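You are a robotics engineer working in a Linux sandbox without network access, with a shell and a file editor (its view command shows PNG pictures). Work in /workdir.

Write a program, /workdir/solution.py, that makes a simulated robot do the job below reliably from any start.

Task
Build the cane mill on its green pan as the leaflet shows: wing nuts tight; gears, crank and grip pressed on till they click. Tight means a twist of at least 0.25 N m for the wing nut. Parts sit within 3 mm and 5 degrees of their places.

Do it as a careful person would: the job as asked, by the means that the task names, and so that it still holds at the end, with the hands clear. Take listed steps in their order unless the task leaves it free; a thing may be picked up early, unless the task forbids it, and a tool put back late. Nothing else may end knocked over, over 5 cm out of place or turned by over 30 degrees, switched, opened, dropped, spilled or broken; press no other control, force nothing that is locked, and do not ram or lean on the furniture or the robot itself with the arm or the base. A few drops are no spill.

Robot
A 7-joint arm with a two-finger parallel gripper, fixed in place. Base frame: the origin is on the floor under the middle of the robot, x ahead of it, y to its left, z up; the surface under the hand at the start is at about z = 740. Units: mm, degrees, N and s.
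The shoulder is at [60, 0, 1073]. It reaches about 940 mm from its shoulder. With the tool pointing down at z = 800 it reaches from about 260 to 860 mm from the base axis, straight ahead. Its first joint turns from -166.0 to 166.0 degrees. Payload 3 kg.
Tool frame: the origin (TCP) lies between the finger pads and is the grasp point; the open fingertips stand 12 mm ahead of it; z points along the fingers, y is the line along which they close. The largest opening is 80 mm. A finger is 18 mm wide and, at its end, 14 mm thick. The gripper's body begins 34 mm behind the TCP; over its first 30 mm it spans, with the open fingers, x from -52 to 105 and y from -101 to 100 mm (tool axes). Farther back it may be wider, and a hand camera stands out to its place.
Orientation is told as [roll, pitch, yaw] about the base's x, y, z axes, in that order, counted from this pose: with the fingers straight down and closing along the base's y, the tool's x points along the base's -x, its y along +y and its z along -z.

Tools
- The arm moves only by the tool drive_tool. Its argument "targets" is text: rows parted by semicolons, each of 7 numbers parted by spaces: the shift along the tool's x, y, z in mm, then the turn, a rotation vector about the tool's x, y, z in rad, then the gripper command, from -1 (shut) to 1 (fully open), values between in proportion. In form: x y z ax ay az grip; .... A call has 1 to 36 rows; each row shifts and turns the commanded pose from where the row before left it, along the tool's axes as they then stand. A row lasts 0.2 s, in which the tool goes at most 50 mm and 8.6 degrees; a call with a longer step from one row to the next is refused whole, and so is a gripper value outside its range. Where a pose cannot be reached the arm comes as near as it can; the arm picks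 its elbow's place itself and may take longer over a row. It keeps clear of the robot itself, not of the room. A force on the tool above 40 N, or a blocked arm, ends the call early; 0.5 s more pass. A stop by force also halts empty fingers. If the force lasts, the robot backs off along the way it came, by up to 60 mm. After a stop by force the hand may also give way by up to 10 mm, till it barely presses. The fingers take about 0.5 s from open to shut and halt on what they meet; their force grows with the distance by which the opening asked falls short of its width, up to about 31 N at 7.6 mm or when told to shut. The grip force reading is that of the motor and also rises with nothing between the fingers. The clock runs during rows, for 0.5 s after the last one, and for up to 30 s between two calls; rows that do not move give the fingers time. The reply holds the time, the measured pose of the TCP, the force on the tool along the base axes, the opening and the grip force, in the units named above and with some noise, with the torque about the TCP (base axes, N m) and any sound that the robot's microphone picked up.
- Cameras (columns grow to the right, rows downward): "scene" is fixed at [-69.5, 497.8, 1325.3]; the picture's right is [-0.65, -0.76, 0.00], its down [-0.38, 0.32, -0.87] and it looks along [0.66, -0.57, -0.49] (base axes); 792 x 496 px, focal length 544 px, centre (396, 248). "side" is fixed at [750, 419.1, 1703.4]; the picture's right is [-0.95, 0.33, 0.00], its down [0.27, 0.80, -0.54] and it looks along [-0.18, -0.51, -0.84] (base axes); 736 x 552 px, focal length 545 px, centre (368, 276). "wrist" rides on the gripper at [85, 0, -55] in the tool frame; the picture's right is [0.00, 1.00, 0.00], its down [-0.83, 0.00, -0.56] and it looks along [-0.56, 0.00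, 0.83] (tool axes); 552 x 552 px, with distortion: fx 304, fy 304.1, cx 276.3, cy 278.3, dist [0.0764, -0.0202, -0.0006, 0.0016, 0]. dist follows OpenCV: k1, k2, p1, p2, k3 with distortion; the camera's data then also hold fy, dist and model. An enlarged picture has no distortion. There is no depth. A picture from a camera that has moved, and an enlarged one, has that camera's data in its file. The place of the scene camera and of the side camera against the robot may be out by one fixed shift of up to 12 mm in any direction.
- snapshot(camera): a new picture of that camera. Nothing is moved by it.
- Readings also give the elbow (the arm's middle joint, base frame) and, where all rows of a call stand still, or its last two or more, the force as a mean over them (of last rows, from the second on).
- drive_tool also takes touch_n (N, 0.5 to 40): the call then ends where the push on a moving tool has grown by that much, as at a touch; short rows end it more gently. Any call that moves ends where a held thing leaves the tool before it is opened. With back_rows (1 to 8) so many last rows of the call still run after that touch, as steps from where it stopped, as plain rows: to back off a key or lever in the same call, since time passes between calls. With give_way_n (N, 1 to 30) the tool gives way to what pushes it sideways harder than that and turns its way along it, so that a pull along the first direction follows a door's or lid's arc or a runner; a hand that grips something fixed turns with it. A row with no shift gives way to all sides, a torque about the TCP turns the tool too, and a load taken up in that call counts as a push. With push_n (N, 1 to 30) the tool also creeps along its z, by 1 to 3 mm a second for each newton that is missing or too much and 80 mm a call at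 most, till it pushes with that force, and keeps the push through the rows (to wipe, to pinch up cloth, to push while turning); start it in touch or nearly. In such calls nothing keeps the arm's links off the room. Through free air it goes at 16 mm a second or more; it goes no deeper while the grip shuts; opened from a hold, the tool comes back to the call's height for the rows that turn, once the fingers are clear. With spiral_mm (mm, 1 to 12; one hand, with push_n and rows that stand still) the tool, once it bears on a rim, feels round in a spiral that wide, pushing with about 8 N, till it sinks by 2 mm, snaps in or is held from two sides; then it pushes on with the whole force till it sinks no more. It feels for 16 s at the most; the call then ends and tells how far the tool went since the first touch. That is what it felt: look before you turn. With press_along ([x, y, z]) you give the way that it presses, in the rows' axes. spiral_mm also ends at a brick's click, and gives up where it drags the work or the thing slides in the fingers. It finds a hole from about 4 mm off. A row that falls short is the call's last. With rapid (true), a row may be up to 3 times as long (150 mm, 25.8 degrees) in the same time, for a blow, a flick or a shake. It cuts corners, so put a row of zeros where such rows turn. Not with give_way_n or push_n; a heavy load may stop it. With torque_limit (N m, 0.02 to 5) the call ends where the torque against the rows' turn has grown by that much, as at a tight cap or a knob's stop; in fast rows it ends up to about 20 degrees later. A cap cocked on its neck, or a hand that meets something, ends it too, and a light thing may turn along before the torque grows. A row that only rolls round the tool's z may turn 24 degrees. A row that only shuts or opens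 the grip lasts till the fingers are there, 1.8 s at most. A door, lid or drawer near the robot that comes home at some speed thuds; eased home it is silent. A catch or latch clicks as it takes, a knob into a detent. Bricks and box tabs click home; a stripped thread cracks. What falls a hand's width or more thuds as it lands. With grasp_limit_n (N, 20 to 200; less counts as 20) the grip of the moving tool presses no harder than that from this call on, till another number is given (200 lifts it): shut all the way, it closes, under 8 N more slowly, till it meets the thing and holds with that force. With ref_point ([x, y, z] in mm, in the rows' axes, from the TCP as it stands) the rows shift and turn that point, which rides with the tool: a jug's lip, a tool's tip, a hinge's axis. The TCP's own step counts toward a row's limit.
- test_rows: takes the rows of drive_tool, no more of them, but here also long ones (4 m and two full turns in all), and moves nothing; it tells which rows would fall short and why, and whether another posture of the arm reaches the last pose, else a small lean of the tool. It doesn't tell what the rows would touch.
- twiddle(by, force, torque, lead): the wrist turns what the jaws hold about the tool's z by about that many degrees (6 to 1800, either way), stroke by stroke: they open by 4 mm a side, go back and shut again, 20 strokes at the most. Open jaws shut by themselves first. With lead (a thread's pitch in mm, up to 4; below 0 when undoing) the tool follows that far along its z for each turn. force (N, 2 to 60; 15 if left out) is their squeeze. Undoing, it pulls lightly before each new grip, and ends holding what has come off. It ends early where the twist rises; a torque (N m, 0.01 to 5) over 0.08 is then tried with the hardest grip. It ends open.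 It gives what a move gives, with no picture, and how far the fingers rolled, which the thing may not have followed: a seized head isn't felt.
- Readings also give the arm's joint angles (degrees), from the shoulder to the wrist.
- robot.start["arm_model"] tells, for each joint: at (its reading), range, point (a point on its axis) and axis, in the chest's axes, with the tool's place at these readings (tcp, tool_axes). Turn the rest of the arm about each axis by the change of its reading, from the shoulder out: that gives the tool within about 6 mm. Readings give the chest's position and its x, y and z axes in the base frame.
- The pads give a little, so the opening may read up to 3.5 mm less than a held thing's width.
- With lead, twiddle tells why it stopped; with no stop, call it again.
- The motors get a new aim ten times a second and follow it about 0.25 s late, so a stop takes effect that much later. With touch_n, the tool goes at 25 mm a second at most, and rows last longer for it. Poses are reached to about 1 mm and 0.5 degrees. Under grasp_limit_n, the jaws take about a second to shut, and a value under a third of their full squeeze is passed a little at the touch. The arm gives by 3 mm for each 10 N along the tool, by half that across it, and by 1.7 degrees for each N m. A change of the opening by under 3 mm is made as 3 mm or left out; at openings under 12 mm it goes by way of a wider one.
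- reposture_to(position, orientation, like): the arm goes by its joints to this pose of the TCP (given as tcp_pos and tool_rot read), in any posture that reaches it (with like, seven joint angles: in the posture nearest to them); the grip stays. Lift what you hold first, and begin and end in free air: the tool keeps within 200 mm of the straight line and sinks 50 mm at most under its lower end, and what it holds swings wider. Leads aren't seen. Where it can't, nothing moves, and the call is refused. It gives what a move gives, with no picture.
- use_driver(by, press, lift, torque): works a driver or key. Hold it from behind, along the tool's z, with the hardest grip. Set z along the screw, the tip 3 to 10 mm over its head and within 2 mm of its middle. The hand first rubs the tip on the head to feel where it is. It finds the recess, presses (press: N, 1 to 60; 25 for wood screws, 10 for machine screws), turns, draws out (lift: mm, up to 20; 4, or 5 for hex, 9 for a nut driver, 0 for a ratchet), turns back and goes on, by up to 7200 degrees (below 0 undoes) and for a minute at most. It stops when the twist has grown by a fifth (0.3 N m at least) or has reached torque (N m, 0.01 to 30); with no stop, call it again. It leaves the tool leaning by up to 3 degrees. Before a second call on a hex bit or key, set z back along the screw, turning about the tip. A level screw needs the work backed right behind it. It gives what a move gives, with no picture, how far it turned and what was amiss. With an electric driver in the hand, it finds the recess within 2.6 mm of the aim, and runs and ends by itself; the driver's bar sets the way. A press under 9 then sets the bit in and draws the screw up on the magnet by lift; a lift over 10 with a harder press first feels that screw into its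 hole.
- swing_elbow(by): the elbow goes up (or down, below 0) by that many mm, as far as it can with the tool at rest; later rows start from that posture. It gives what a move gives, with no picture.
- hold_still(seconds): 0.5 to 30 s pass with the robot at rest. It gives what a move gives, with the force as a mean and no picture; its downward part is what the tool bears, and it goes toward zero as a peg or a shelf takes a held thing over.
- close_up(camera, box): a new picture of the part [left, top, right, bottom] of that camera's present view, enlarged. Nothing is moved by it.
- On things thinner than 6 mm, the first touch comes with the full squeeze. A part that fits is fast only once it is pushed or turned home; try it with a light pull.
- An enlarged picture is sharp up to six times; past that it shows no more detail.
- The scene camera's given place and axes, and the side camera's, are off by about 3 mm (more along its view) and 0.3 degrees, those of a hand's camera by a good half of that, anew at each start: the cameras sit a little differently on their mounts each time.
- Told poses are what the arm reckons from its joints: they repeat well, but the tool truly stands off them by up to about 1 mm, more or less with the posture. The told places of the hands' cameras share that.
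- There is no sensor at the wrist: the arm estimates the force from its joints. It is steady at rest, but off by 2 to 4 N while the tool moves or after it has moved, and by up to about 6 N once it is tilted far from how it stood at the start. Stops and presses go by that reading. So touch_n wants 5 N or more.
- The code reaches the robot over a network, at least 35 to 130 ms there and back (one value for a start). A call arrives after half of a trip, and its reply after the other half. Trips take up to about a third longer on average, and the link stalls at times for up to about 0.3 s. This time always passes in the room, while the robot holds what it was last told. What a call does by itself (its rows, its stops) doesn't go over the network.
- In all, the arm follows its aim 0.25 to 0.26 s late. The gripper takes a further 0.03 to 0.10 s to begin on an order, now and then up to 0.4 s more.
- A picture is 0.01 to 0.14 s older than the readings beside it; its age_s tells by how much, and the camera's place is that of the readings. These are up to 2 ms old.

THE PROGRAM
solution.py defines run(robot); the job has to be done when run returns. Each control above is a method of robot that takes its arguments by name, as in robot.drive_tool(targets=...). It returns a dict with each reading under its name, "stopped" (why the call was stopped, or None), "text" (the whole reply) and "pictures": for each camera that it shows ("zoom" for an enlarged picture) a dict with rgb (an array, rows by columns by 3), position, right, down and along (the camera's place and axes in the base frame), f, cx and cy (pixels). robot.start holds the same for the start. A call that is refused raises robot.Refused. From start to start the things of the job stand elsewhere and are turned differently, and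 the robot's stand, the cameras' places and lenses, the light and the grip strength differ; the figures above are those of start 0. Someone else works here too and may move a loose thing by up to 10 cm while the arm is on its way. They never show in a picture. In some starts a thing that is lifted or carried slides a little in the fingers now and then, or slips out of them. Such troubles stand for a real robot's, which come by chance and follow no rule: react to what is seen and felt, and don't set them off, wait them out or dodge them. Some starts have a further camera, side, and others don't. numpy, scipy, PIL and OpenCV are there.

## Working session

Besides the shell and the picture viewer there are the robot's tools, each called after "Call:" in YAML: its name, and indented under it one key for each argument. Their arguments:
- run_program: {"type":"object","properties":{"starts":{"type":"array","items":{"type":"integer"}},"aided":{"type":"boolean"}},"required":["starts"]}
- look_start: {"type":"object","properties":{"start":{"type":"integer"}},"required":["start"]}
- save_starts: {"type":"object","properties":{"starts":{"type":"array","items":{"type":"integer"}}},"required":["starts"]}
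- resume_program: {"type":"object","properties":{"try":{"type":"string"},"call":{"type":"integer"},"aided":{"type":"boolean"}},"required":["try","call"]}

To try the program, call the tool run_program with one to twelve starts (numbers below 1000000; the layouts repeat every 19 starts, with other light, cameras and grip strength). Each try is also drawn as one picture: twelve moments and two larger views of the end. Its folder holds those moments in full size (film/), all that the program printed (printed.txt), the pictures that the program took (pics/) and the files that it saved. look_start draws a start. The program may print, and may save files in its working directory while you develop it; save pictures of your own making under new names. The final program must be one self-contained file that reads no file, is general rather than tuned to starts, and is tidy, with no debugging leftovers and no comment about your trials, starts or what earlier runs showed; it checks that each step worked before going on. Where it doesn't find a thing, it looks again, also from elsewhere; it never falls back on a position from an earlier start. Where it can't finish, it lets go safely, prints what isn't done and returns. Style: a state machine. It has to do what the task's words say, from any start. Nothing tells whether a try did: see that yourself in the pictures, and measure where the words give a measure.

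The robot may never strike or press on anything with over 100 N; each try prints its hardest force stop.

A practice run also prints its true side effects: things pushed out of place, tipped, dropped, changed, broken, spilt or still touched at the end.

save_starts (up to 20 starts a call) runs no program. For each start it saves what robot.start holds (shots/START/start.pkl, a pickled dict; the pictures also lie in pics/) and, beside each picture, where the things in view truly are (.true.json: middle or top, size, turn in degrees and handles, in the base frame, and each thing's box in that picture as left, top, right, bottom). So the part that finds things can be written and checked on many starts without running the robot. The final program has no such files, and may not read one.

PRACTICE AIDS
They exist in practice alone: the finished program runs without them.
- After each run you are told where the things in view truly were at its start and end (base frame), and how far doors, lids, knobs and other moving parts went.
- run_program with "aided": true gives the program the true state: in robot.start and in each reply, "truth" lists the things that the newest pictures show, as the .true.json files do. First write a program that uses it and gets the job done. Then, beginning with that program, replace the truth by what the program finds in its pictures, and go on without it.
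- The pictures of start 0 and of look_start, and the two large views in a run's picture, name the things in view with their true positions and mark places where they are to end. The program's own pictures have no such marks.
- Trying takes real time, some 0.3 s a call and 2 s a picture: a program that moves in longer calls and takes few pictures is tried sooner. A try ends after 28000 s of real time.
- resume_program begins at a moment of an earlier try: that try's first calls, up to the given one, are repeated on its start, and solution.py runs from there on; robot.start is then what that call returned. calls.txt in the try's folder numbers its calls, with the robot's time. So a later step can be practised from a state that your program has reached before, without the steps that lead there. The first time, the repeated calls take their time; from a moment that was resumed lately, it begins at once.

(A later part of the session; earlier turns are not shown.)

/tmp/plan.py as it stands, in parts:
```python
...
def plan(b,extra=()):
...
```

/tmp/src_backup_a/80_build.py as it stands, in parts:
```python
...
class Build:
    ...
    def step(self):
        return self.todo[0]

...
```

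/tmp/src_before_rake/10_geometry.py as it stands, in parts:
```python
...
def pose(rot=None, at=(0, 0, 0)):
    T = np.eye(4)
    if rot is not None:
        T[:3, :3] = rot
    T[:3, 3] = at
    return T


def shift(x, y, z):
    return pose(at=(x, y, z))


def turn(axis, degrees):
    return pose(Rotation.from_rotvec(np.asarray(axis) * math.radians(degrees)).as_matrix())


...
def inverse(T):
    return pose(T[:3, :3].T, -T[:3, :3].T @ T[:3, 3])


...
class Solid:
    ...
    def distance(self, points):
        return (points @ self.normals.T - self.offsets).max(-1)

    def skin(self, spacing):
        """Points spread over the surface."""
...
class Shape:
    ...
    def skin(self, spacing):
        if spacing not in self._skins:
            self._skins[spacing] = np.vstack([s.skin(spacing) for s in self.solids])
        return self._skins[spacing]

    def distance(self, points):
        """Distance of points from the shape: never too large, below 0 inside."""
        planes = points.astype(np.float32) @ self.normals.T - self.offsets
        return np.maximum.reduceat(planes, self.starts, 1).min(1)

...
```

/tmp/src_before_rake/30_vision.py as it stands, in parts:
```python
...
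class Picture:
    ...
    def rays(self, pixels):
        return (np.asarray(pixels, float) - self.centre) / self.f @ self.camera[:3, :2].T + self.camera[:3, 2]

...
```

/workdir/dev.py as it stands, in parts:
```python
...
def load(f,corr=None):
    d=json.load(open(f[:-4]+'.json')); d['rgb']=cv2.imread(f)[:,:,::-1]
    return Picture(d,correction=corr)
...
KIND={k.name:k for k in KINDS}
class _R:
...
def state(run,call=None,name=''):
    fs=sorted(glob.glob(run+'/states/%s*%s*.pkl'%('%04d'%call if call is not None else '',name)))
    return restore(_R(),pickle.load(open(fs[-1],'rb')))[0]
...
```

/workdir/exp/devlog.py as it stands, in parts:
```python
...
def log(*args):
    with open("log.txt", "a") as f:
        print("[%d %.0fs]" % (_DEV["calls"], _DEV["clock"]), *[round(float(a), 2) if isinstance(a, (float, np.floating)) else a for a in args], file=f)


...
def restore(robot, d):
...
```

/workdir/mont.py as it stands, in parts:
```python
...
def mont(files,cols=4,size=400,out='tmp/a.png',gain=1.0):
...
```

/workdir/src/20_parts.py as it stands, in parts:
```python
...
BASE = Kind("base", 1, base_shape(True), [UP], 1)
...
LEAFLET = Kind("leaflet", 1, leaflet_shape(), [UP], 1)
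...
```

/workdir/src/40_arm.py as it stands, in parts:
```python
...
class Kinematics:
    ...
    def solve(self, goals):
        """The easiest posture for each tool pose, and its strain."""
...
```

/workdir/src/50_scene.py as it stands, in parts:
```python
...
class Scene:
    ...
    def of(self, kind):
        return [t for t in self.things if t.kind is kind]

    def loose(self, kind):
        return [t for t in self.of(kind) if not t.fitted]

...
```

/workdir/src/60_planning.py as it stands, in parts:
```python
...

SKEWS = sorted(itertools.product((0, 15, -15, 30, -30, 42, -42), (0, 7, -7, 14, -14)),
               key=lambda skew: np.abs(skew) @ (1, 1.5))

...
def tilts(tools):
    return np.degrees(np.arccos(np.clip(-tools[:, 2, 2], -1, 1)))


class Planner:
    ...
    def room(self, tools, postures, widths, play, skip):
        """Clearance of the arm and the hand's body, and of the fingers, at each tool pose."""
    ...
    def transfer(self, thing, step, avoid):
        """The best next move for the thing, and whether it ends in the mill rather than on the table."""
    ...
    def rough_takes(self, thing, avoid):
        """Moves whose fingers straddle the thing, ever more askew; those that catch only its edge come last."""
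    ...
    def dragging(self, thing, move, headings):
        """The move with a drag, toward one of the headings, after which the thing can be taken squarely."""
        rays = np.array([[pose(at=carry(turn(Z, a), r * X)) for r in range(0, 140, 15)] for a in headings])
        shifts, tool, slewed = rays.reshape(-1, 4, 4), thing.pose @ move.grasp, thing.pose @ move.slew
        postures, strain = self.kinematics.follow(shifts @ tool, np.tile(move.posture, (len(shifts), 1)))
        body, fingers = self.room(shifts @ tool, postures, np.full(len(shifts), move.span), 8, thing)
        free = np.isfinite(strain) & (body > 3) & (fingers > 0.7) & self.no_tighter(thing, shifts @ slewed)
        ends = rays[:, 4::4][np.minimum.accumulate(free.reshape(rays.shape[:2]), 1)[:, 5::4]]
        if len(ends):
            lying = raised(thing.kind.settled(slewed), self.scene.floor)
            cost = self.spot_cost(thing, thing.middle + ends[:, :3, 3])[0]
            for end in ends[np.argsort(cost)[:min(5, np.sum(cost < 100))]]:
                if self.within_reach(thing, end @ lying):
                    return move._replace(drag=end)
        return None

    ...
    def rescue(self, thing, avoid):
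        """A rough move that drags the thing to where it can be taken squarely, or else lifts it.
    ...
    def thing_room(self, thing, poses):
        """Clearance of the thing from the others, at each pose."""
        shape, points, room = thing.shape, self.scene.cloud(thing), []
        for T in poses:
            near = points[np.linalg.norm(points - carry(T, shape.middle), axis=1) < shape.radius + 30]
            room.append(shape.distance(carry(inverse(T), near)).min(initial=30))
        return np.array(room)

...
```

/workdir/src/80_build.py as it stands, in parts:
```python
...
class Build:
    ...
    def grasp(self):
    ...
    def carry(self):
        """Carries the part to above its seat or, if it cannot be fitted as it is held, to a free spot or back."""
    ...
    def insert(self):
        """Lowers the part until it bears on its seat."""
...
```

```bash
cd /workdir; cat src/15_hand.py src/20_parts.py; ls runs/053_start180/pics | tail -8; ls runs/053_start180/film; tail -30 runs/053_start180/printed.txt
```

```text
# ---------------------------------------------------------------- the hand

POINTING_DOWN = np.diag([-1.0, 1.0, -1.0])
OPEN = 80.0
PAD_MIDDLE = 3.0

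# Boxes (x0, x1, y0, y1, z0, z1) in the tool frame, mirrored in y; a finger's y counts from its pad.
BODY_BOXES = np.array([(-19, 19, -101, 101, -45, -34), (-22, 22, -103, 103, -90, -45),
                       (-32, 32, -103, 103, -155, -88), (-55, -28, -18, 18, -130, -43),
                       (72, 109, -15, 15, -130, -47), (30, 80, -8, 8, -130, -65),
                       (-46, 46, -46, 46, -290, -105)], np.float32)
FINGER_BOXES = np.array([(-6.5, 6.5, 0, 15, 9, 12), (-9, 9, 0, 15, -6, 9.5), (-10, 10, 7, 21, -15, -6),
                         (-10.5, 10.5, 11, 27, -34, -15)], np.float32)

# Balls around the forearm and the wrist: (distance back along the forearm, offset along the wrist's axis, radius).
FOREARM = np.array([(0, -15, 58), (0, 45, 55), (0, 95, 56), (65, 85, 54), (130, 60, 58), (190, 25, 64), (260, 0, 66)])


def tool_pose(at, yaw=0.0, pitch=0.0, roll=0.0):
    return pose(Rotation.from_euler("xyz", (roll, pitch, yaw), degrees=True).as_matrix() @ POINTING_DOWN, at)


def box_distance(points, boxes):
    """Distance of each point from the nearest box."""
    outside = np.maximum(np.maximum(boxes[:, ::2] - points[:, None], points[:, None] - boxes[:, 1::2]), 0)
    return np.sqrt(np.einsum("ijk,ijk->ij", outside, outside).min(1))


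def hand_clearance(tools, widths, play, points, far=30.0):
    """Room (up to far) between the points and, at each tool pose, the hand's body and its fingers.

    The fingers move between the widths and an opening that is wider by play.
    """
    body, fingers = np.full((2, len(tools)), far)
    boxes = FINGER_BOXES + np.float32([0, 0, 0, play / 2, 0, 0])
    points = points.astype(np.float32)
    for first in range(0, len(tools), 64):
        some = tools[first:first + 64].astype(np.float32)
        local = points @ some[:, :3, :3] - some[:, None, :3, 3] @ some[:, :3, :3]
        x, y, z = local[..., 0], np.abs(local[..., 1]), local[..., 2]
        i, j = np.nonzero((x > -55 - far) & (x < 109 + far) & (y < 103 + far) & (z < far - 34))
        np.minimum.at(body, first + i, box_distance(local[i, j], BODY_BOXES))
        i, j = np.nonzero((np.abs(x) < 11 + far) & (y < 67 + far) & (z > -34 - far) & (z < 12 + far))
        beside = np.column_stack([x[i, j], y[i, j] - widths[first + i] / 2, z[i, j]])
        np.minimum.at(fingers, first + i, box_distance(beside, boxes))
    return body, fingers


def hand_height(tools, openings):
    """Height of the lowest corner of the hand's body, and of its fingers, at each tool pose."""
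    up = tools[:, 2, :3]

    def lowest(boxes, up):
        return np.minimum(up[:, None] * boxes[:, ::2], up[:, None] * boxes[:, 1::2]).sum(2).min(1)

    lower = np.column_stack([up[:, 0], -np.abs(up[:, 1]), up[:, 2]])
    return (tools[:, 2, 3] + lowest(BODY_BOXES, up),
            tools[:, 2, 3] + lowest(FINGER_BOXES, lower) + lower[:, 1] * openings / 2)


@functools.lru_cache(None)
def hand_shape(opening):
    """The fingers, a little enlarged, and the front of the hand, as they hide things from its camera."""
    boxes = FINGER_BOXES + (-1, 1, opening / 2 - 0.5, opening / 2 + 1, -1, 1)
    return Shape([block(OTHER, *box, place=turn(Z, side), outline=False) for box in boxes for side in (0, 180)]
                 + [block(OTHER, -17, 17, -101, 101, -45, -34.5, outline=False)])


# ---------------------------------------------------------------- the things on the table

TEETH = 11
BUSHING_X, STUD_X, RING_Y, PIN_X, BOARD_HEIGHT = 56.0, 125.0, -71.0, 111.0, 7.8
ALONG_X = turn(Z, 90) @ turn(X, 90)


def base_shape(walls):
    """The mill's base; without its walls only the crisp edges are left."""
    plain = dict(outline=walls)
    solids = [block(GREEN, -155, 155, -46, 46, 29, 40, outline=False),
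              block(RED, -169.5, 169.5, -99.5, 54.8, 0, 29, **plain),
              block(GREEN, -155, 155, 42.5, 46, 29, 49, **plain),
              lathe(GREEN, [(27, 30), (27, 42)], y=RING_Y)]
    for side in (-1, 1):
        solids += [block(GREEN, *sorted((side * 151.5, side * 155)), -42.3, 42.3, 29, 49, **plain),
                   block(GREEN, *sorted((side * 12, side * 155)), -46, -42.5, 29, 49, **plain),
                   lathe(GREY, [(5, 40), (5, 174), (4, 176)], side * STUD_X, n=24)]
    bushings = (-BUSHING_X, 0, BUSHING_X)
    solids += [lathe(BRASS, [(15, 40), (15, 54)], x) for x in bushings]
    screws = [rim(4, 30.8, x, -82) for x in (-150, -60, 60, 150)]
    return Shape(solids, [rim(8.1, 54, x) for x in bushings] + [rim(23.3, 42, y=RING_Y)] + screws)


def leaflet_shape():
    """The leaning card with its prop, the boxes ruled on it and its most colourful drawings."""
    lean = turn(X, 90 - 28)
    drawings = [[(-89, 39), (-16, 11), (7, 31), (-3, 69), (-70, 87)]]
    drawings += [[(x - 35, y + 8), (x + 17, y - 11), (x + 34, y), (x + 22, y + 12), (x - 22, y + 22)]
                 for x in (-162, -81, 0, 81, 162) for y in (112, 201)]
    rules = [((-202, y), (202, y)) for y in (8, 97, 186)] + [((x, 97), (x, 270)) for x in (-121.3, -40.5, 40.5, 121.3)]
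    return Shape([block(GREY, -210.5, 210.5, 0, 297, -1.5, 0, place=lean),
                  prism(OTHER, [(8, 0), (160, 0), (136, 242)], -170, 170, place=ALONG_X, outline=False),
                  block(RED, 52, 192, 16.5, 81, 0, 0.3, place=lean)]
                 + [prism(RED, corners, 0, 0.3, place=lean, outline=False) for corners in drawings],
                 [carry(lean, [[(*a, 0.4), (*b, 0.4), Z, Z] for a, b in rules])], 4)


def roller_shape(colour, radius, length):
    return Shape([lathe(colour, [(26, 12), (27, 13.5), (27, 90.5), (26, 92)]),
                  lathe(GREY, [(4.4, 0), (6, 2.5), (6, 14)]),
                  lathe(GREY, [(radius, 90), (radius, length - 4), (radius - 2.4, length)])])


def bridge_shape():
    holes = [(10.5, 0)] + [(r, side * x) for side in (-1, 1) for r, x in ((8.6, BUSHING_X), (7.3, STUD_X))]
    rings = [(14.5, 0), (12.5, -BUSHING_X), (12.5, BUSHING_X)]
    return Shape([block(RED, -149.9, 149.9, -22.9, 22.9, 0.2, 19.8)],
                 [rim(r, 20, x) for r, x in holes + rings] + [rim(r, 0, x, facing=-1) for r, x in holes])


def nut_shape():
    wing = [(9, 2.6), (17.4, 5.8), (24.3, 14.9), (21.8, 22.5), (15.3, 22.3), (9, 13.2)]
    wings = [prism(GREY, wing, -1.9, 1.9, place=turn(Z, side) @ turn(X, 90)) for side in (0, 180)]
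    return Shape([lathe(GREY, [(10, 0), (10, 12.2)])] + wings, [rim(5.3, 12.2), rim(6.2, 0, facing=-1)], 1.0)


def gear_shape(colour, radius, height):
    tooth = [(21, -3.3), (27.6, -2.75), (31.5, -1), (31.5, 1), (27.6, 2.75), (21, 3.3)]
    teeth = [prism(colour, tooth, 0, 10, place=turn(Z, k * 360 / TEETH)) for k in range(TEETH)]
    return Shape([lathe(colour, [(22.6, 0), (22.6, 10)], n=44), lathe(colour, [(13, 9), (13, height)])] + teeth,
                 bore(radius, height), 1.5)


def crank_shape():
    section = [(y + 2.7 * math.cos(a), z + 2.7 * math.sin(a))
               for k, (y, z) in enumerate(((6.3, 9.3), (-6.3, 9.3), (-6.3, 2.7), (6.3, 2.7)))
               for a in np.radians(90 * k + np.arange(0, 91, 30))]
    return Shape([prism(GREEN, section, 10, 121.5, place=ALONG_X), lathe(GREEN, [(15, 0), (15, 22)]),
                  lathe(GREY, [(4, 10), (4, 40.5), (3, 42)], PIN_X, n=24)], bore(8.3, 22), 1.5)


def grip_shape():
    return Shape([lathe(RED, [(13, 0), (13, 31)]), lathe(RED, [(13, 30.9), (14.9, 49.2), (9, 58)])],
                 [rim(6.1, 0, facing=-1)], 1.5)


def bore(radius, height):
    return [rim(radius, height), rim(radius, 0, facing=-1)]


class Kind:
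    """A sort of thing: its shape, the ways it can lie, and where the fingers can take it.

    fold is the number of turns about z that leave it looking the same, 0 if it is round;
    a pinch is (x, z, width, turns from y to the directions of closing, reluctance); tugs only serve to drag it;
    weight is (newtons, x, z of the centre of mass).
    """

    def __init__(self, name, count, shape, rests, fold, pinches=(), weight=(0.0, 0, 0), tugs=(), reversible=False):
        self.name, self.count, self.shape, self.fold = name, count, shape, fold
        self.pinches, self.tugs = list(pinches), list(tugs)
        self.weight, self.centre = weight[0], np.array([weight[1], 0.0, weight[2]])
        self.colour = shape.solids[0].colour
        self.rests = [self.laid(R) for R in rests]
        self.flips = [np.eye(4)] + [about(shape.middle, turn(X, 180))] * reversible

    def laid(self, R):
        """The thing turned by R, with its middle over the origin and its lowest point at z = 0."""
        middle = carry(R, self.shape.middle)
        return shift(-middle[0], -middle[1], -carry(R, self.shape.corners)[:, 2].min()) @ R

    def landings(self):
        """Each rest with the poses from which the thing, once let go, settles into it, and their lean."""
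        found = []
        for rest in self.rests:
            found.append((rest, rest, 0))
            for axis in (X, -X, Y, -Y):
                leaning = [self.laid(turn(axis, lean) @ rest) for lean in range(0, 91, 15)]
                heights = np.array([carry(T, self.centre)[2] for T in leaning])
                found += [(rest, leaning[k], 15 * k) for k in range(1, 6)
                          if np.diff(heights)[:k + 1].min() > 0.15 and heights[k] - heights[0] < 35]
        return found

    def yaws(self, rest):
        """Turns about the vertical that cover all the looks of the thing as it lies."""
        if abs(rest[2, 2]) < 0.99:
            return np.arange(0, 360, 10)
        return np.arange(0, 360 / self.fold, 10) if self.fold else [0]

    def attitudes(self):
        """Turns that cover all the looks of the thing, however it lies."""
        step = 10 if self.shape.radius > 45 else 16
        k = np.arange(41000 // step ** 2) + 0.5
        leans = np.degrees(np.arccos(1 - 2 * k / len(k) / len(self.flips)))
        spins = np.arange(0, 360 / self.fold, step) if self.fold else [0]
        angles = [(yaw, lean, spin) for yaw, lean in zip(137.508 * k, leans) for spin in spins]
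        return Rotation.from_euler("ZYZ", angles, degrees=True).as_matrix()

    def settled(self, T):
        """The pose in which the thing comes to rest, over the same spot, when let go at T just above z = 0."""
        rest = min(self.landings, key=lambda landing: angle(landing[1][2, :3], T[2, :3]))[0]
        return shift(*carry(T, self.shape.middle)[:2], 0) @ self.laid(swing(T[:3, :3] @ rest[2, :3], Z) @ T)

    def grasps(self):
        return self.holds(self.pinches)

    def rough_grasps(self):
        return self.holds(self.pinches + self.tugs)

    def holds(self, pinches):
        """Tool poses in the thing's frame at which only the pads touch it, their widths and reluctance."""
        skin, found = self.shape.skin(2.5), []
        leans = np.array([turn(Y, a) @ pose(POINTING_DOWN) @ shift(0, 0, -PAD_MIDDLE) for a in np.arange(0, 360, 7.5)])
        for x, z, width, directions, reluctance in pinches:
            free = None
            for direction in directions:
                tools = shift(x, 0, z) @ direction @ leans
                if free is None or directions is not ALL_ROUND:
                    free = np.ones(len(tools), bool)
                    for back, wider in ((0, 2.5), (10, 8), (20, 8), (35, 8)):
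                        body, fingers = hand_clearance(tools @ shift(0, 0, -back), np.full(len(tools), width + wider),
                                                       0, skin, 4)
                        free &= (body > 2.5) & (fingers > 0.4)
                found += [(tool, width, reluctance) for tool in tools[free]]
        return tuple(np.array(column) for column in zip(*found))


UP, SIDE, DOWN = np.eye(4), turn(Y, 90), turn(X, 180)
ALL_ROUND = [turn(Z, k * 180 / TEETH) for k in range(2 * TEETH)]
ACROSS, ALONG, ENDWAYS = [UP, turn(Z, 180)], [turn(Z, 90), turn(Z, -90)], [turn(X, 90), turn(X, -90)]
BY_THE_TIPS = [turn(Z, roll) @ shift(0, y, 0) @ along for roll in (0, 15, -15) for y in (2, -2) for along in ALONG]
TUG = 10.0


def round_pinches(width, heights, reluctance=0.0):
    return [(0, z, width, ALL_ROUND, reluctance + 0.2 * i) for i, z in enumerate(heights)]


def gear_kind(name, count, colour, radius, height):
    pinches = round_pinches(26, (20, 22.5, 25)) + round_pinches(63, (7, 12), 2) + [(0, height / 2, height, ENDWAYS, 2)]
    propped = turn(Y, 90 + math.degrees(math.atan2(18, height - 10)))
    return Kind(name, count, gear_shape(colour, radius, height), [UP, DOWN, SIDE, propped], TEETH, pinches, (1.5, 0, 8))


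BASE = Kind("base", 1, base_shape(True), [UP], 1)
BASE_EDGES = base_shape(False)
LEAFLET = Kind("leaflet", 1, leaflet_shape(), [UP], 1)
RACK = Kind("roller rack", 1, Shape([block(PALE, -120, 120, -30, 30, 0, 18.8)]), [UP], 2,
            [(x, 12, 60, ACROSS, 0) for x in (-75, -40, 40, 75)], (1.6, 0, 9))
BOARD = Kind("peg board", 1, Shape([block(PALE, -60, 60, -20, 20, 0, BOARD_HEIGHT)] + [
    lathe(OTHER, [(4.5, 7), (4.5, 28)], x, n=12, outline=False) for x in (-40, 40)]), [UP], 2)
STRAINER = Kind("strainer", 1, Shape([lathe(GREY, [(19.5, 0), (21, 1.6), (21, 32)])], [rim(18, 32)], 1.5),
                [UP, SIDE, DOWN], 0, round_pinches(42, (25, 20, 16, 10)) + [(0, 16, 32, ENDWAYS, 2)], (0.5, 0, 12))
DRIVE_ROLLER = Kind("drive roller", 1, roller_shape(PALE, 8, 165), [UP, SIDE], 0,
                    round_pinches(16, (140, 152, 124, 108)) + round_pinches(54, (80, 66, 52, 38, 24), 0.8),
                    (2.5, 0, 68), round_pinches(12, (2, 0, -3), TUG))
SIDE_ROLLER = Kind("side roller", 2, roller_shape(RED, 6, 140), [UP, SIDE], 0,
                   round_pinches(12, (126, 132, 116, 106)) + round_pinches(54, (80, 66, 52, 38, 24), 0.8),
                   (2, 0, 60), round_pinches(12, (2, 0, -3), TUG))
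SLEEVE = Kind("sleeve", 2, Shape([lathe(GREEN, [(11, 0), (11, 96)])], bore(7.5, 96), 1.5), [UP, SIDE], 0,
              round_pinches(22, (92, 84, 66, 48)) + round_pinches(22, (4, 12, 30)), (0.5, 0, 48), reversible=True)
BRIDGE = Kind("bridge", 1, bridge_shape(), [UP, DOWN, turn(X, 90), turn(X, -90)], 2,
              [(x, z, 46, ACROSS, abs(x) / 40 + abs(z - 12) / 10)
               for x in (-80, -37, -20, 0, 20, 37, 80) for z in (12, 16, 8)]
              + [(x, 10, 20, ENDWAYS, 2) for x in (-28, 28)],
              (1.8, 0, 10), [(x, 12, 46, ACROSS, TUG) for x in (-130, -105, 105, 130)])
NUT = Kind("wing nut", 2, nut_shape(), [UP, turn(X, 127), *[turn(X, 90) @ turn(Z, a) for a in (0, 17, -17)], DOWN], 2,
           [(0, z, 20, ACROSS, abs(z - 11.5)) for z in (11.5, 13, 9.5, 6)]
           + [(0, 15, 48.6, ALONG, 3), (0, 15, 48.6, BY_THE_TIPS, 4), (0, 10, 48.6, BY_THE_TIPS, 4.5)], (0.3, 0, 8))
BRASS_GEAR = gear_kind("brass gear", 1, BRASS, 8.3, 28)
STEEL_GEAR = gear_kind("steel gear", 2, GREY, 6.3, 25)
CRANK = Kind("crank", 1, crank_shape(), [UP, turn(Y, 3) @ turn(X, 90), turn(Y, 3) @ turn(X, -90)], 1,
             [(0, 12, 30, ACROSS, 0), (0, 15, 30, ACROSS, 0.3), (45, 10.5, 18, ACROSS, 1.5)]
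             + [(PIN_X, z, 8, ALONG, 0.6) for z in (27, 33)] + [(0, z, 30, ALONG, 1) for z in (22, 25)]
             + [(x, 6, 12, ENDWAYS, 1) for x in (30, 48, 70, 92)] + [(0, 11, 22, ENDWAYS, 1.5)], (1.5, 48, 9))
GRIP = Kind("grip", 1, grip_shape(), [UP, turn(Y, 88), DOWN], 0,
            round_pinches(29.5, (49,)) + round_pinches(26, (24, 14), 0.3) + [(0, 29, 58, ENDWAYS, 2)], (0.3, 0, 31),
            round_pinches(26, (2,), TUG))
KINDS = [BASE, BRIDGE, RACK, DRIVE_ROLLER, SIDE_ROLLER, CRANK, BOARD, SLEEVE,
         BRASS_GEAR, STEEL_GEAR, GRIP, STRAINER, NUT]
321_zoom.json
321_zoom.png
322_zoom.json
322_zoom.png
324_zoom.json
324_zoom.png
325_zoom.json
325_zoom.png
00_0s.png
01_24s.png
02_53s.png
03_73s.png
04_106s.png
05_139s.png
06_178s.png
07_227s.png
08_284s.png
09_336s.png
10_426s.png
11_553s.png
The side roller slipped from the fingers.
Looking again for: side roller
Not done: side roller, sleeve, sleeve, bridge, wing nut, wing nut, brass gear, steel gear, steel gear, crank, grip
```

```bash
cd /workdir; cat > /tmp/a1.py <<'E'
import sys; sys.path.insert(0,'/tmp'); from plan import *
b=state('runs/053_start180',236,'improvise'); t=b.thing
L=b.scene.of(LEAFLET)[0]
print(t.pose, t.middle, L.pose, b.scene.mill)
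print('in leaflet frame', carry(inverse(L.pose),t.middle), (inverse(L.pose)@t.pose)[:3,2], carry(inverse(L.pose),carry(t.pose,np.array([[0,0,0],[0,0,140.]]))))
print('room',b.planner.thing_room(t,t.pose[None]))
g,w,r=t.kind.rough_grasps
tools=t.pose@g
ok=(np.abs(tools[:,2,1])<.3)&(tilts(tools)<90)
tools,w,g=tools[ok],w[ok],g[ok]
post,c=b.planner.kinematics.solve(tools)
body,fing=b.planner.room(tools,post,w,8,t)
i=np.flatnonzero(np.isfinite(c))
print(len(tools),len(i))
for k in i[np.argsort(-np.minimum(body[i]-3,fing[i]-.7))][:25]:
    print(g[k,:3,3],w[k],'tilt',tilts(tools[k][None]),'z',tools[k,:3,2],'x',tools[k,:3,0],'body',round(body[k],1),'fing',round(fing[k],1),round(c[k],2))
im=plan(b,[(carry(t.pose,t.shape.skin(8)),(255,0,255))])
z=cv2.imread('runs/053_start180/pics/325_zoom.png')
mont([im,z,cv2.imread('runs/053_start180/film/11_553s.png')],3,650)
E
python3 /tmp/a1.py; cat mont.py
```

```text
[[  0.     1.    -0.07 815.45]
 [  0.    -0.07  -1.    47.18]
 [ -1.     0.    -0.   768.87]
 [  0.     0.     0.     1.  ]] [810.47 -22.65 768.86] [[ -0.07   1.     0.   837.66]
 [ -1.    -0.07  -0.    28.15]
 [ -0.    -0.     1.   741.48]
 [  0.     0.     0.     1.  ]] [[  0.     1.     0.   582.71]
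 [ -1.     0.     0.     0.06]
 [  0.     0.     1.   741.12]
 [  0.     0.     0.     1.  ]]
in leaflet frame [ 52.64 -23.4   27.4 ] [1. 0. 0.] [[-17.36 -23.54  27.38]
 [122.64 -23.25  27.43]]
room [6.62]
684 330
[-2.78 -0.82 80.78] 54 tilt [22.08] z [ 0.29  0.24 -0.93] x [-0.    0.97  0.25] body 0.0 fing 0.0 0.23
[-2.9   0.   80.78] 54 tilt [15.01] z [ 0.02  0.26 -0.97] x [-0.07 -0.96 -0.26] body 0.0 fing 0.0 0.27
[-2.77  0.   81.15] 54 tilt [22.51] z [ 0.03  0.38 -0.92] x [-0.07 -0.92 -0.38] body 0.0 fing 0.0 0.37
[-2.6  0.  81.5] 54 tilt [30.01] z [ 0.04  0.5  -0.87] x [-0.06 -0.86 -0.5 ] body 0.0 fing 0.0 0.51
[-2.38  0.   81.83] 54 tilt [37.51] z [ 0.04  0.61 -0.79] x [-0.06 -0.79 -0.61] body 0.0 fing 0.0 0.69
[-2.12  0.   21.88] 54 tilt [44.99] z [-0.05 -0.71 -0.71] x [-0.05 -0.71  0.71] body 0.0 fing 0.0 1.93
[-2.28 -0.67 81.83] 54 tilt [40.44] z [ 0.27  0.59 -0.76] x [-0.11  0.8   0.58] body 0.0 fing 0.0 0.4
[-2.49 -0.73 81.5 ] 54 tilt [33.82] z [ 0.28  0.48 -0.83] x [-0.08  0.87  0.48] body 0.0 fing 0.0 0.36
[-2.66 -0.78 81.15] 54 tilt [27.59] z [ 0.29  0.36 -0.89] x [-0.04  0.93  0.37] body 0.0 fing 0.0 0.31
[-2.97  0.   80.39] 54 tilt [7.51] z [ 0.01  0.13 -0.99] x [-0.07 -0.99 -0.13] body 0.0 fing 0.0 0.18
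[-2.85 -0.84 80.39] 54 tilt [17.98] z [ 0.29  0.11 -0.95] x [0.03 0.99 0.13] body 0.0 fing 0.0 0.12
[-2.88 -0.85 80.  ] 54 tilt [16.38] z [ 0.28 -0.02 -0.96] x [0.07 1.   0.  ] body 0.0 fing 0.0 0.01
[-2.85 -0.84 79.61] 54 tilt [17.97] z [ 0.27 -0.15 -0.95] x [ 0.11  0.99 -0.13] body 0.0 fing 0.0 0.72
[-2.38  0.   81.83] 54 tilt [37.51] z [ 0.04  0.61 -0.79] x [0.06 0.79 0.61] body 0.0 fing 0.0 0.69
[-2.6  0.  81.5] 54 tilt [30.01] z [ 0.04  0.5  -0.87] x [0.06 0.86 0.5 ] body 0.0 fing 0.0 0.51
[-2.77  0.   81.15] 54 tilt [22.51] z [ 0.03  0.38 -0.92] x [0.07 0.92 0.38] body 0.0 fing 0.0 0.37
[-2.9   0.   80.78] 54 tilt [15.01] z [ 0.02  0.26 -0.97] x [0.07 0.96 0.26] body 0.0 fing 0.0 0.27
[-2.97  0.   80.39] 54 tilt [7.51] z [ 0.01  0.13 -0.99] x [0.07 0.99 0.13] body 0.0 fing 0.0 0.18
[-2.78 -0.82 80.78] 54 tilt [22.08] z [ 0.29  0.24 -0.93] x [ 0.   -0.97 -0.25] body 0.0 fing 0.0 0.23
[-2.97  0.   66.39] 54 tilt [7.51] z [ 0.01  0.13 -0.99] x [0.07 0.99 0.13] body 0.0 fing 0.0 0.18
[-3.  0. 66.] 54 tilt [0.02] z [ 0.  0. -1.] x [0.07 1.   0.  ] body 0.0 fing 0.0 0.13
[-2.97  0.   65.61] 54 tilt [7.49] z [-0.01 -0.13 -0.99] x [ 0.07  0.99 -0.13] body 0.0 fing 0.0 0.25
[-2.9   0.   65.22] 54 tilt [14.99] z [-0.02 -0.26 -0.97] x [ 0.07  0.96 -0.26] body 0.0 fing 0.0 1.0
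[-2.78 -0.82 79.22] 54 tilt [22.06] z [ 0.25 -0.28 -0.93] x [-0.14 -0.96  0.25] body 0.0 fing 0.0 0.23
[-2.85 -0.84 79.61] 54 tilt [17.97] z [ 0.27 -0.15 -0.95] x [-0.11 -0.99  0.13] body 0.0 fing 0.0 0.13
import cv2,sys,glob,numpy as np
def mont(files,cols=4,size=400,out='tmp/a.png',gain=1.0):
    ims=[]
    for f in files:
        im=cv2.imread(f) if isinstance(f,str) else f
        h,w=im.shape[:2]; s=size/max(h,w)
        im=cv2.resize(im,(int(round(w*s)),int(round(h*s))),interpolation=cv2.INTER_AREA if s<1 else cv2.INTER_CUBIC)
        im=np.clip(im*gain,0,255).astype(np.uint8)
        if isinstance(f,str): cv2.putText(im,f.split('/')[-1][:-4],(4,16),0,.5,(0,0,255),1)
        ims.append(im)
    H=max(i.shape[0] for i in ims); W=max(i.shape[1] for i in ims)
    ims=[cv2.copyMakeBorder(i,0,H-i.shape[0],0,W-i.shape[1],0) for i in ims]
    while len(ims)%cols: ims.append(np.zeros_like(ims[0]))
    cv2.imwrite(out,np.vstack([np.hstack(ims[k:k+cols]) for k in range(0,len(ims),cols)]))
if __name__=='__main__':
    mont(sys.argv[3:],int(sys.argv[1]),int(sys.argv[2]))
```

View /workdir/tmp/a.png

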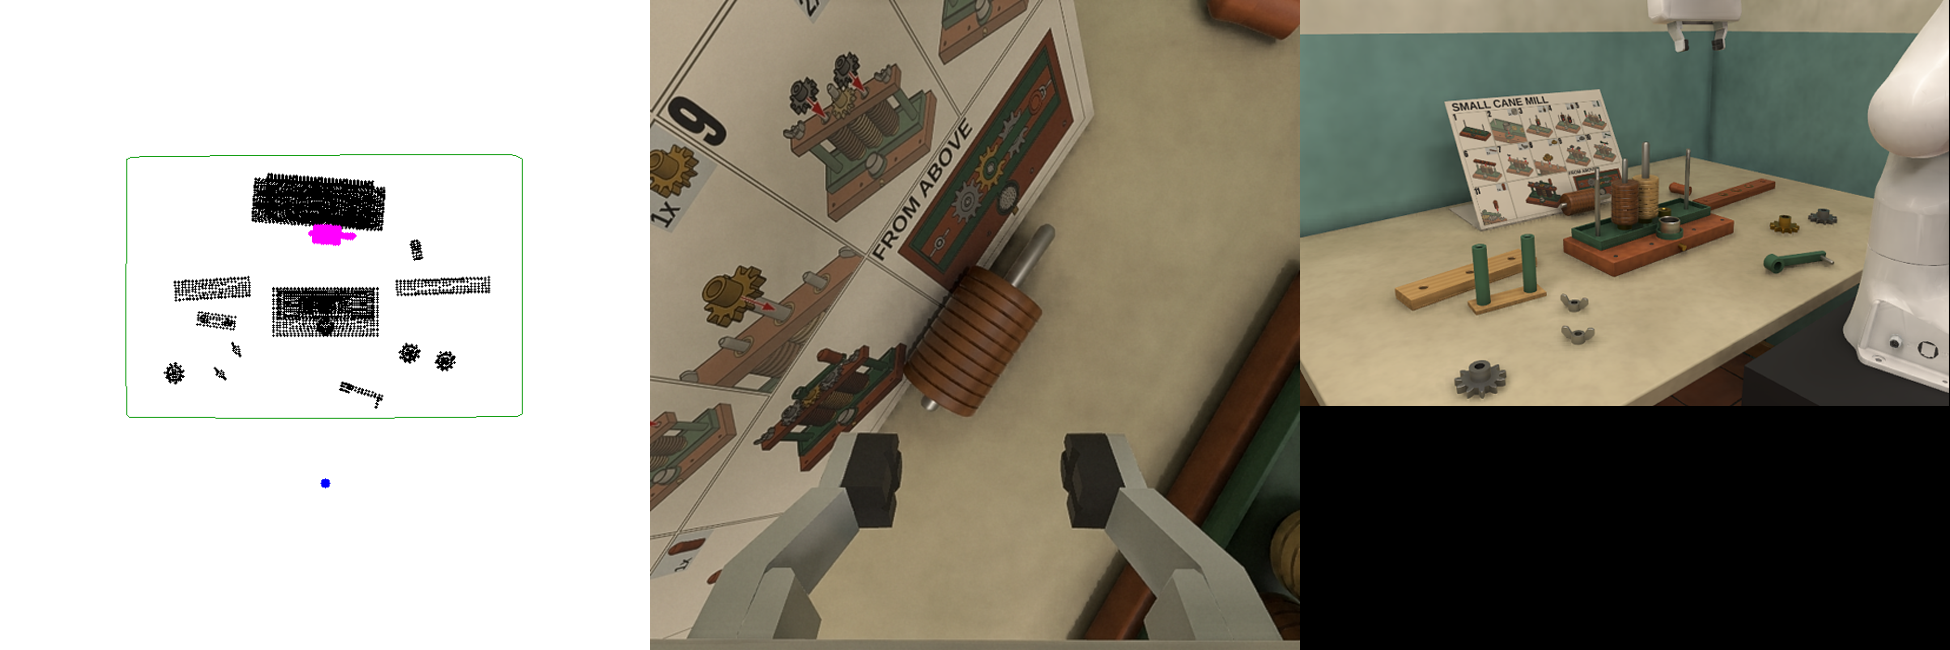

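```bash
cd /workdir; cat > /tmp/a2.py <<'E'
import sys; sys.path.insert(0,'/tmp'); from plan import *
import dev
b=state('runs/053_start180',236,'improvise'); t=b.thing
for yaws,rolls in [((0,15,-15,30,-30,42,-42),(0,7,-7,14,-14,21,-21,28,-28)),((54,-54,65,-65),(0,7,-7,14,-14))]:
    dev.SKEWS[:]=sorted(itertools.product(yaws,rolls),key=lambda skew: np.abs(skew) @ (1, 1.5))
    t0=time.time(); n=0
    for m in b.planner.rough_takes(t,[]):
        T=t.pose@m.grasp
        body,f=b.planner.room(T[None],m.posture[None],np.array([m.span]),8,t)
        print(m.grasp[:3,3],'span',round(m.span,1),'z',T[:3,2],'y',T[:3,1],body,f,round(m.cost,2)); n+=1
        if n>14: break
    print(time.time()-t0)
    t0=time.time(); m=b.planner.rescue(t,[]); print(m and (m.grasp[:3,3],m.span,m.drag,m.loose),time.time()-t0)
E
python3 /tmp/a2.py
```

```text
[ -2.56  -1.41 116.69] span 14.3 z [ 0.48  0.19 -0.85] y [-0.87  0.18 -0.45] [6.21] [6.5] 2.09
[ -2.56  -1.41 126.69] span 14.3 z [ 0.48  0.19 -0.85] y [-0.87  0.18 -0.45] [4.81] [6.51] 2.2
[ -2.56  -1.41 132.69] span 14.4 z [ 0.48  0.19 -0.85] y [-0.87  0.18 -0.45] [4.08] [6.48] 2.3
[ -2.56  -1.41 116.69] span 14.3 z [ 0.48  0.19 -0.85] y [ 0.87 -0.18  0.45] [6.21] [6.5] 2.09
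[ -2.56  -1.41 126.69] span 14.3 z [ 0.48  0.19 -0.85] y [ 0.87 -0.18  0.45] [4.81] [6.51] 2.2
[ -2.56  -1.41 132.69] span 14.4 z [ 0.48  0.19 -0.85] y [ 0.87 -0.18  0.45] [4.08] [6.48] 2.3
[ -2.52  -1.36 132.9 ] span 30.2 z [ 0.47  0.27 -0.84] y [-0.74  0.64 -0.21] [3.05] [5.9] 2.48
[ -2.52  -1.36 132.9 ] span 30.2 z [ 0.47  0.27 -0.84] y [ 0.74 -0.64  0.21] [3.05] [5.9] 2.48
[ -2.31  -1.51 133.17] span 33.7 z [ 0.53  0.35 -0.77] y [ 0.72 -0.67  0.19] [4.14] [4.97] 2.63
[ -2.06  -1.66 133.42] span 34.9 z [ 0.59  0.43 -0.69] y [ 0.71 -0.69  0.17] [4.3] [4.65] 2.83
[ -2.63  -1.27 126.7 ] span 15.3 z [ 0.44  0.2  -0.88] y [-0.88 -0.11 -0.47] [3.87] [6.59] 2.22
[ -2.63  -1.27 132.7 ] span 15.3 z [ 0.44  0.2  -0.88] y [-0.88 -0.11 -0.47] [3.79] [6.58] 2.25
[ -2.63  -1.27 116.7 ] span 15.3 z [ 0.44  0.2  -0.88] y [-0.88 -0.11 -0.47] [3.06] [6.6] 2.36
[ -2.63  -1.27 126.7 ] span 15.3 z [ 0.44  0.2  -0.88] y [0.88 0.11 0.47] [3.87] [6.59] 2.22
[ -2.63  -1.27 132.7 ] span 15.3 z [ 0.44  0.2  -0.88] y [0.88 0.11 0.47] [3.79] [6.58] 2.25
8.230760335922241
(array([ -2.65,  -1.22, 132.7 ]), np.float64(22.190107859210457), array([[ 1.  ,  0.  ,  0.  , 10.42],
       [ 0.  ,  1.  ,  0.  , 59.09],
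       [ 0.  ,  0.  ,  1.  ,  0.  ],
       [ 0.  ,  0.  ,  0.  ,  1.  ]]), False) 18.945857524871826
1.777493953704834
None 1.739347219467163
```

```bash
cd /workdir; cat > /tmp/a3.py <<'E'
import glob,re,collections,os
cnt=collections.Counter(); n=0
for r in sorted(glob.glob('runs/*_start*')):
    num=int(r.split('/')[1][:3])
    if num<30: continue
    p=open(r+'/printed.txt').read() if os.path.exists(r+'/printed.txt') else ''
    if not os.path.exists(r+'/log.txt'): continue
    L=open(r+'/log.txt').read()
    if 'find_mill' not in L: continue
    n+=1
    rec=re.findall(r'STATE recover (.*)',L)
    for k in rec: cnt[k.strip()]+=1
    if 'Done.' not in p: print(r,rec,p.strip().split('\n')[-1][:90])
print(n,cnt,sum(cnt.values()))
E
python3 /tmp/a3.py
```

```text
runs/032_start52 ['drive roller'] Not done: bridge, wing nut, wing nut, brass gear, steel gear, steel gear, crank, grip
runs/032_start54 [] Not done: bridge, wing nut, wing nut, brass gear, steel gear, steel gear, crank, grip
runs/033_start52 ['steel gear'] Not done: steel gear, crank, grip
runs/033_start60 [] Not done: strainer, drive roller, side roller, side roller, sleeve, sleeve, bridge, wing n
runs/033_start63 [] Not done: strainer, drive roller, side roller, side roller, sleeve, sleeve, bridge, wing n
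runs/036_start70 ['drive roller', 'side roller', 'side roller'] Not done: side roller, sleeve, sleeve, bridge, wing nut, wing nut, brass gear, steel gear,
runs/039_start78 [] Not done: steel gear, crank, grip
runs/039_start82 ['crank', 'crank'] Not done: crank, grip
runs/039_start86 ['side roller', 'brass gear', 'steel gear'] Not done: steel gear, crank, grip
runs/044_start106 [] Not done: bridge, wing nut, wing nut, brass gear, steel gear, steel gear, crank, grip
runs/046_start120 ['strainer', 'strainer'] Not done: strainer, drive roller, side roller, side roller, sleeve, sleeve, bridge, wing n
runs/053_start180 ['side roller'] Not done: side roller, sleeve, sleeve, bridge, wing nut, wing nut, brass gear, steel gear,
121 Counter({'side roller': 21, 'sleeve': 15, 'wing nut': 14, 'crank': 14, 'steel gear': 14, 'brass gear': 9, 'strainer': 5, 'grip': 4, 'drive roller': 4, 'bridge': 4}) 104
```

```bash
cd /workdir; python3 - <<'E'
import re
p='src/60_planning.py'; s=open(p).read()
s=s.replace("(0, 7, -7, 14, -14)),\n","(0, 7, -7, 14, -14, 21, -21, 28, -28)),\n")
s=s.replace("ends = rays[:, 4::4][np.minimum.accumulate(free.reshape(rays.shape[:2]), 1)[:, 5::4]]","ends = rays[:, 2::2][np.minimum.accumulate(free.reshape(rays.shape[:2]), 1)[:, 3::2]]")
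s=s.replace("for end in ends[np.argsort(cost)[:min(5, np.sum(cost < 100))]]:","for end in ends[np.argsort(cost)[:min(8, np.sum(cost < 100))]]:")
open(p,'w').write(s)
E
cat > /tmp/a4.py <<'E'
import sys; sys.path.insert(0,'/tmp'); from plan import *
import random
rng=np.random.default_rng(int(sys.argv[1]))
runs=[r for r in sorted(glob.glob('runs/053_start*')) if '180' not in r]
def choose_state(run,kind):
    for f in sorted(glob.glob(run+'/states/*_choose.pkl')):
        b=restore(_R(),pickle.load(open(f,'rb')))[0]
        if b.step.kind is kind and not b.errand and b.scene.loose(kind): return b
from dev import _R
def lodge(b,t,wall,rest):
    """slides the thing up to the wall, long side along it"""
    s=b.scene
    if wall=='leaflet': W=s.of(LEAFLET)[0]; F=W.pose@shift(rng.uniform(-170,170),0,0)
    else:
        W=s.of(BASE)[0]
        F=W.pose@{'front':shift(rng.uniform(-150,150),-99.5,0),'back':shift(rng.uniform(-150,150),54.8,0)@turn(Z,180),
           'end':(shift(169.5,rng.uniform(-80,40),0)@turn(Z,90) if rng.random()<.5 else shift(-169.5,rng.uniform(-80,40),0)@turn(Z,-90))}[wall]
    F[2,3]=s.floor
    yaw=rng.choice([0,180])+rng.normal()*3 if t.kind.fold==0 else rng.uniform(0,360)
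    cl=carry(W.pose,W.shape.skin(4))
    for d in np.arange(130,-20,-1.):
        T=F@shift(0,-d,0)@turn(Z,yaw)@rest
        if t.shape.distance(carry(inverse(T),cl)).min()<1: return T
for name in sys.argv[3:]:
    kind=KIND[name.replace('_',' ')]
    for wall in ('leaflet','front','back','end'):
        out=[]
        for k in range(int(sys.argv[2])):
            run=runs[rng.integers(len(runs))]; b=choose_state(run,kind); t=b.scene.loose(kind)[0]
            rest=kind.rests[1] if kind.fold==0 else kind.rests[rng.integers(len(kind.rests))]
            T=lodge(b,t,wall,rest)
            if T is None: continue
            t.pose=T
            keep=b.scene.things
            b.scene.things=[o for o in keep if o is t or o.fitted or t.shape.distance(carry(inverse(T),carry(o.pose,o.shape.skin(6)))).min()>2]
            t0=time.time()
            m,_=b.planner.transfer(t,b.step,[])
            r='take' if m else None
            if not m:
                m=b.planner.rescue(t,[]); r=m and ('lift' if m.drag is None else 'drag')
            if not m and hasattr(b.planner,'poke'):
                m=b.planner.poke(t,[]); r=m and 'poke'
            if not m: pickle.dump((run,kind.name,T),open(f'tmp/lodged_{name}_{wall}_{k}.pkl','wb'))
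            out.append('%s(%.0f)'%(r,time.time()-t0))
        print(name,wall,*out,flush=True)
E
(timeout 560 python3 /tmp/a4.py 1 4 sleeve side_roller drive_roller strainer grip > tmp/mc1.txt 2>&1 &
timeout 560 python3 /tmp/a4.py 2 4 wing_nut crank steel_gear brass_gear bridge > tmp/mc2.txt 2>&1; wait); cat tmp/mc1.txt tmp/mc2.txt
```

```text
sleeve leaflet drag(10) None(8) None(12) None(11)
sleeve front None(16) None(18) None(17) None(18)
sleeve back None(15) None(21) None(19) None(20)
sleeve end drag(11) None(15) drag(5) None(35)
side_roller leaflet drag(9) None(25) drag(22) drag(15)
side_roller front take(5) take(5) take(4) take(4)
side_roller back drag(15) take(5) None(17) take(5)
side_roller end take(5) take(1) take(5) take(5)
drive_roller leaflet take(5) None(14) take(3) drag(25)
drive_roller front take(3) take(3) take(3) take(0)
drive_roller back take(2) take(3) take(3) take(3)
wing_nut leaflet None(10) take(0) None(11) None(10)
wing_nut front None(13) None(13) None(12) drag(11)
wing_nut back None(10) None(11) drag(35) None(15)
wing_nut end None(11) None(36) None(10) None(12)
crank leaflet take(1) take(1) take(1) take(0)
crank front take(0) take(0) take(1) take(1)
crank back drag(5) None(18) take(1) take(2)
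crank end take(1) take(1) take(0) take(1)
steel_gear leaflet take(3) take(4) drag(13) None(15)
steel_gear front take(0) take(4) take(4) take(6)
steel_gear back take(1) drag(32) drag(7) drag(10)
steel_gear end take(0) take(1) take(1) take(6)
brass_gear leaflet take(4) take(4) take(1) take(1)
brass_gear front take(3) take(1) take(1) take(4)
brass_gear back take(5) take(3) take(4) take(3)
brass_gear end drag(8) take(3) take(1) take(4)
bridge leaflet take(10) drag(10) take(2) take(1)
```

```bash
cd /workdir; cat tmp/mc1.txt tmp/mc2.txt | tail -30; ls tmp/lodged_* | wc -l; grep -n "SKEWS =" -A2 src/60_planning.py; grep -n "ends = rays" src/60_planning.py; pgrep -af a4.py
```

```text
sleeve leaflet drag(10) None(8) None(12) None(11)
sleeve front None(16) None(18) None(17) None(18)
sleeve back None(15) None(21) None(19) None(20)
sleeve end drag(11) None(15) drag(5) None(35)
side_roller leaflet drag(9) None(25) drag(22) drag(15)
side_roller front take(5) take(5) take(4) take(4)
side_roller back drag(15) take(5) None(17) take(5)
side_roller end take(5) take(1) take(5) take(5)
drive_roller leaflet take(5) None(14) take(3) drag(25)
drive_roller front take(3) take(3) take(3) take(0)
drive_roller back take(2) take(3) take(3) take(3)
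wing_nut leaflet None(10) take(0) None(11) None(10)
wing_nut front None(13) None(13) None(12) drag(11)
wing_nut back None(10) None(11) drag(35) None(15)
wing_nut end None(11) None(36) None(10) None(12)
crank leaflet take(1) take(1) take(1) take(0)
crank front take(0) take(0) take(1) take(1)
crank back drag(5) None(18) take(1) take(2)
crank end take(1) take(1) take(0) take(1)
steel_gear leaflet take(3) take(4) drag(13) None(15)
steel_gear front take(0) take(4) take(4) take(6)
steel_gear back take(1) drag(32) drag(7) drag(10)
steel_gear end take(0) take(1) take(1) take(6)
brass_gear leaflet take(4) take(4) take(1) take(1)
brass_gear front take(3) take(1) take(1) take(4)
brass_gear back take(5) take(3) take(4) take(3)
brass_gear end drag(8) take(3) take(1) take(4)
bridge leaflet take(10) drag(10) take(2) take(1)
31
14:SKEWS = sorted(itertools.product((0, 15, -15, 30, -30, 42, -42), (0, 7, -7, 14, -14, 21, -21, 28, -28)),
15-               key=lambda skew: np.abs(skew) @ (1, 1.5))
16-
318:        ends = rays[:, 2::2][np.minimum.accumulate(free.reshape(rays.shape[:2]), 1)[:, 3::2]]
```

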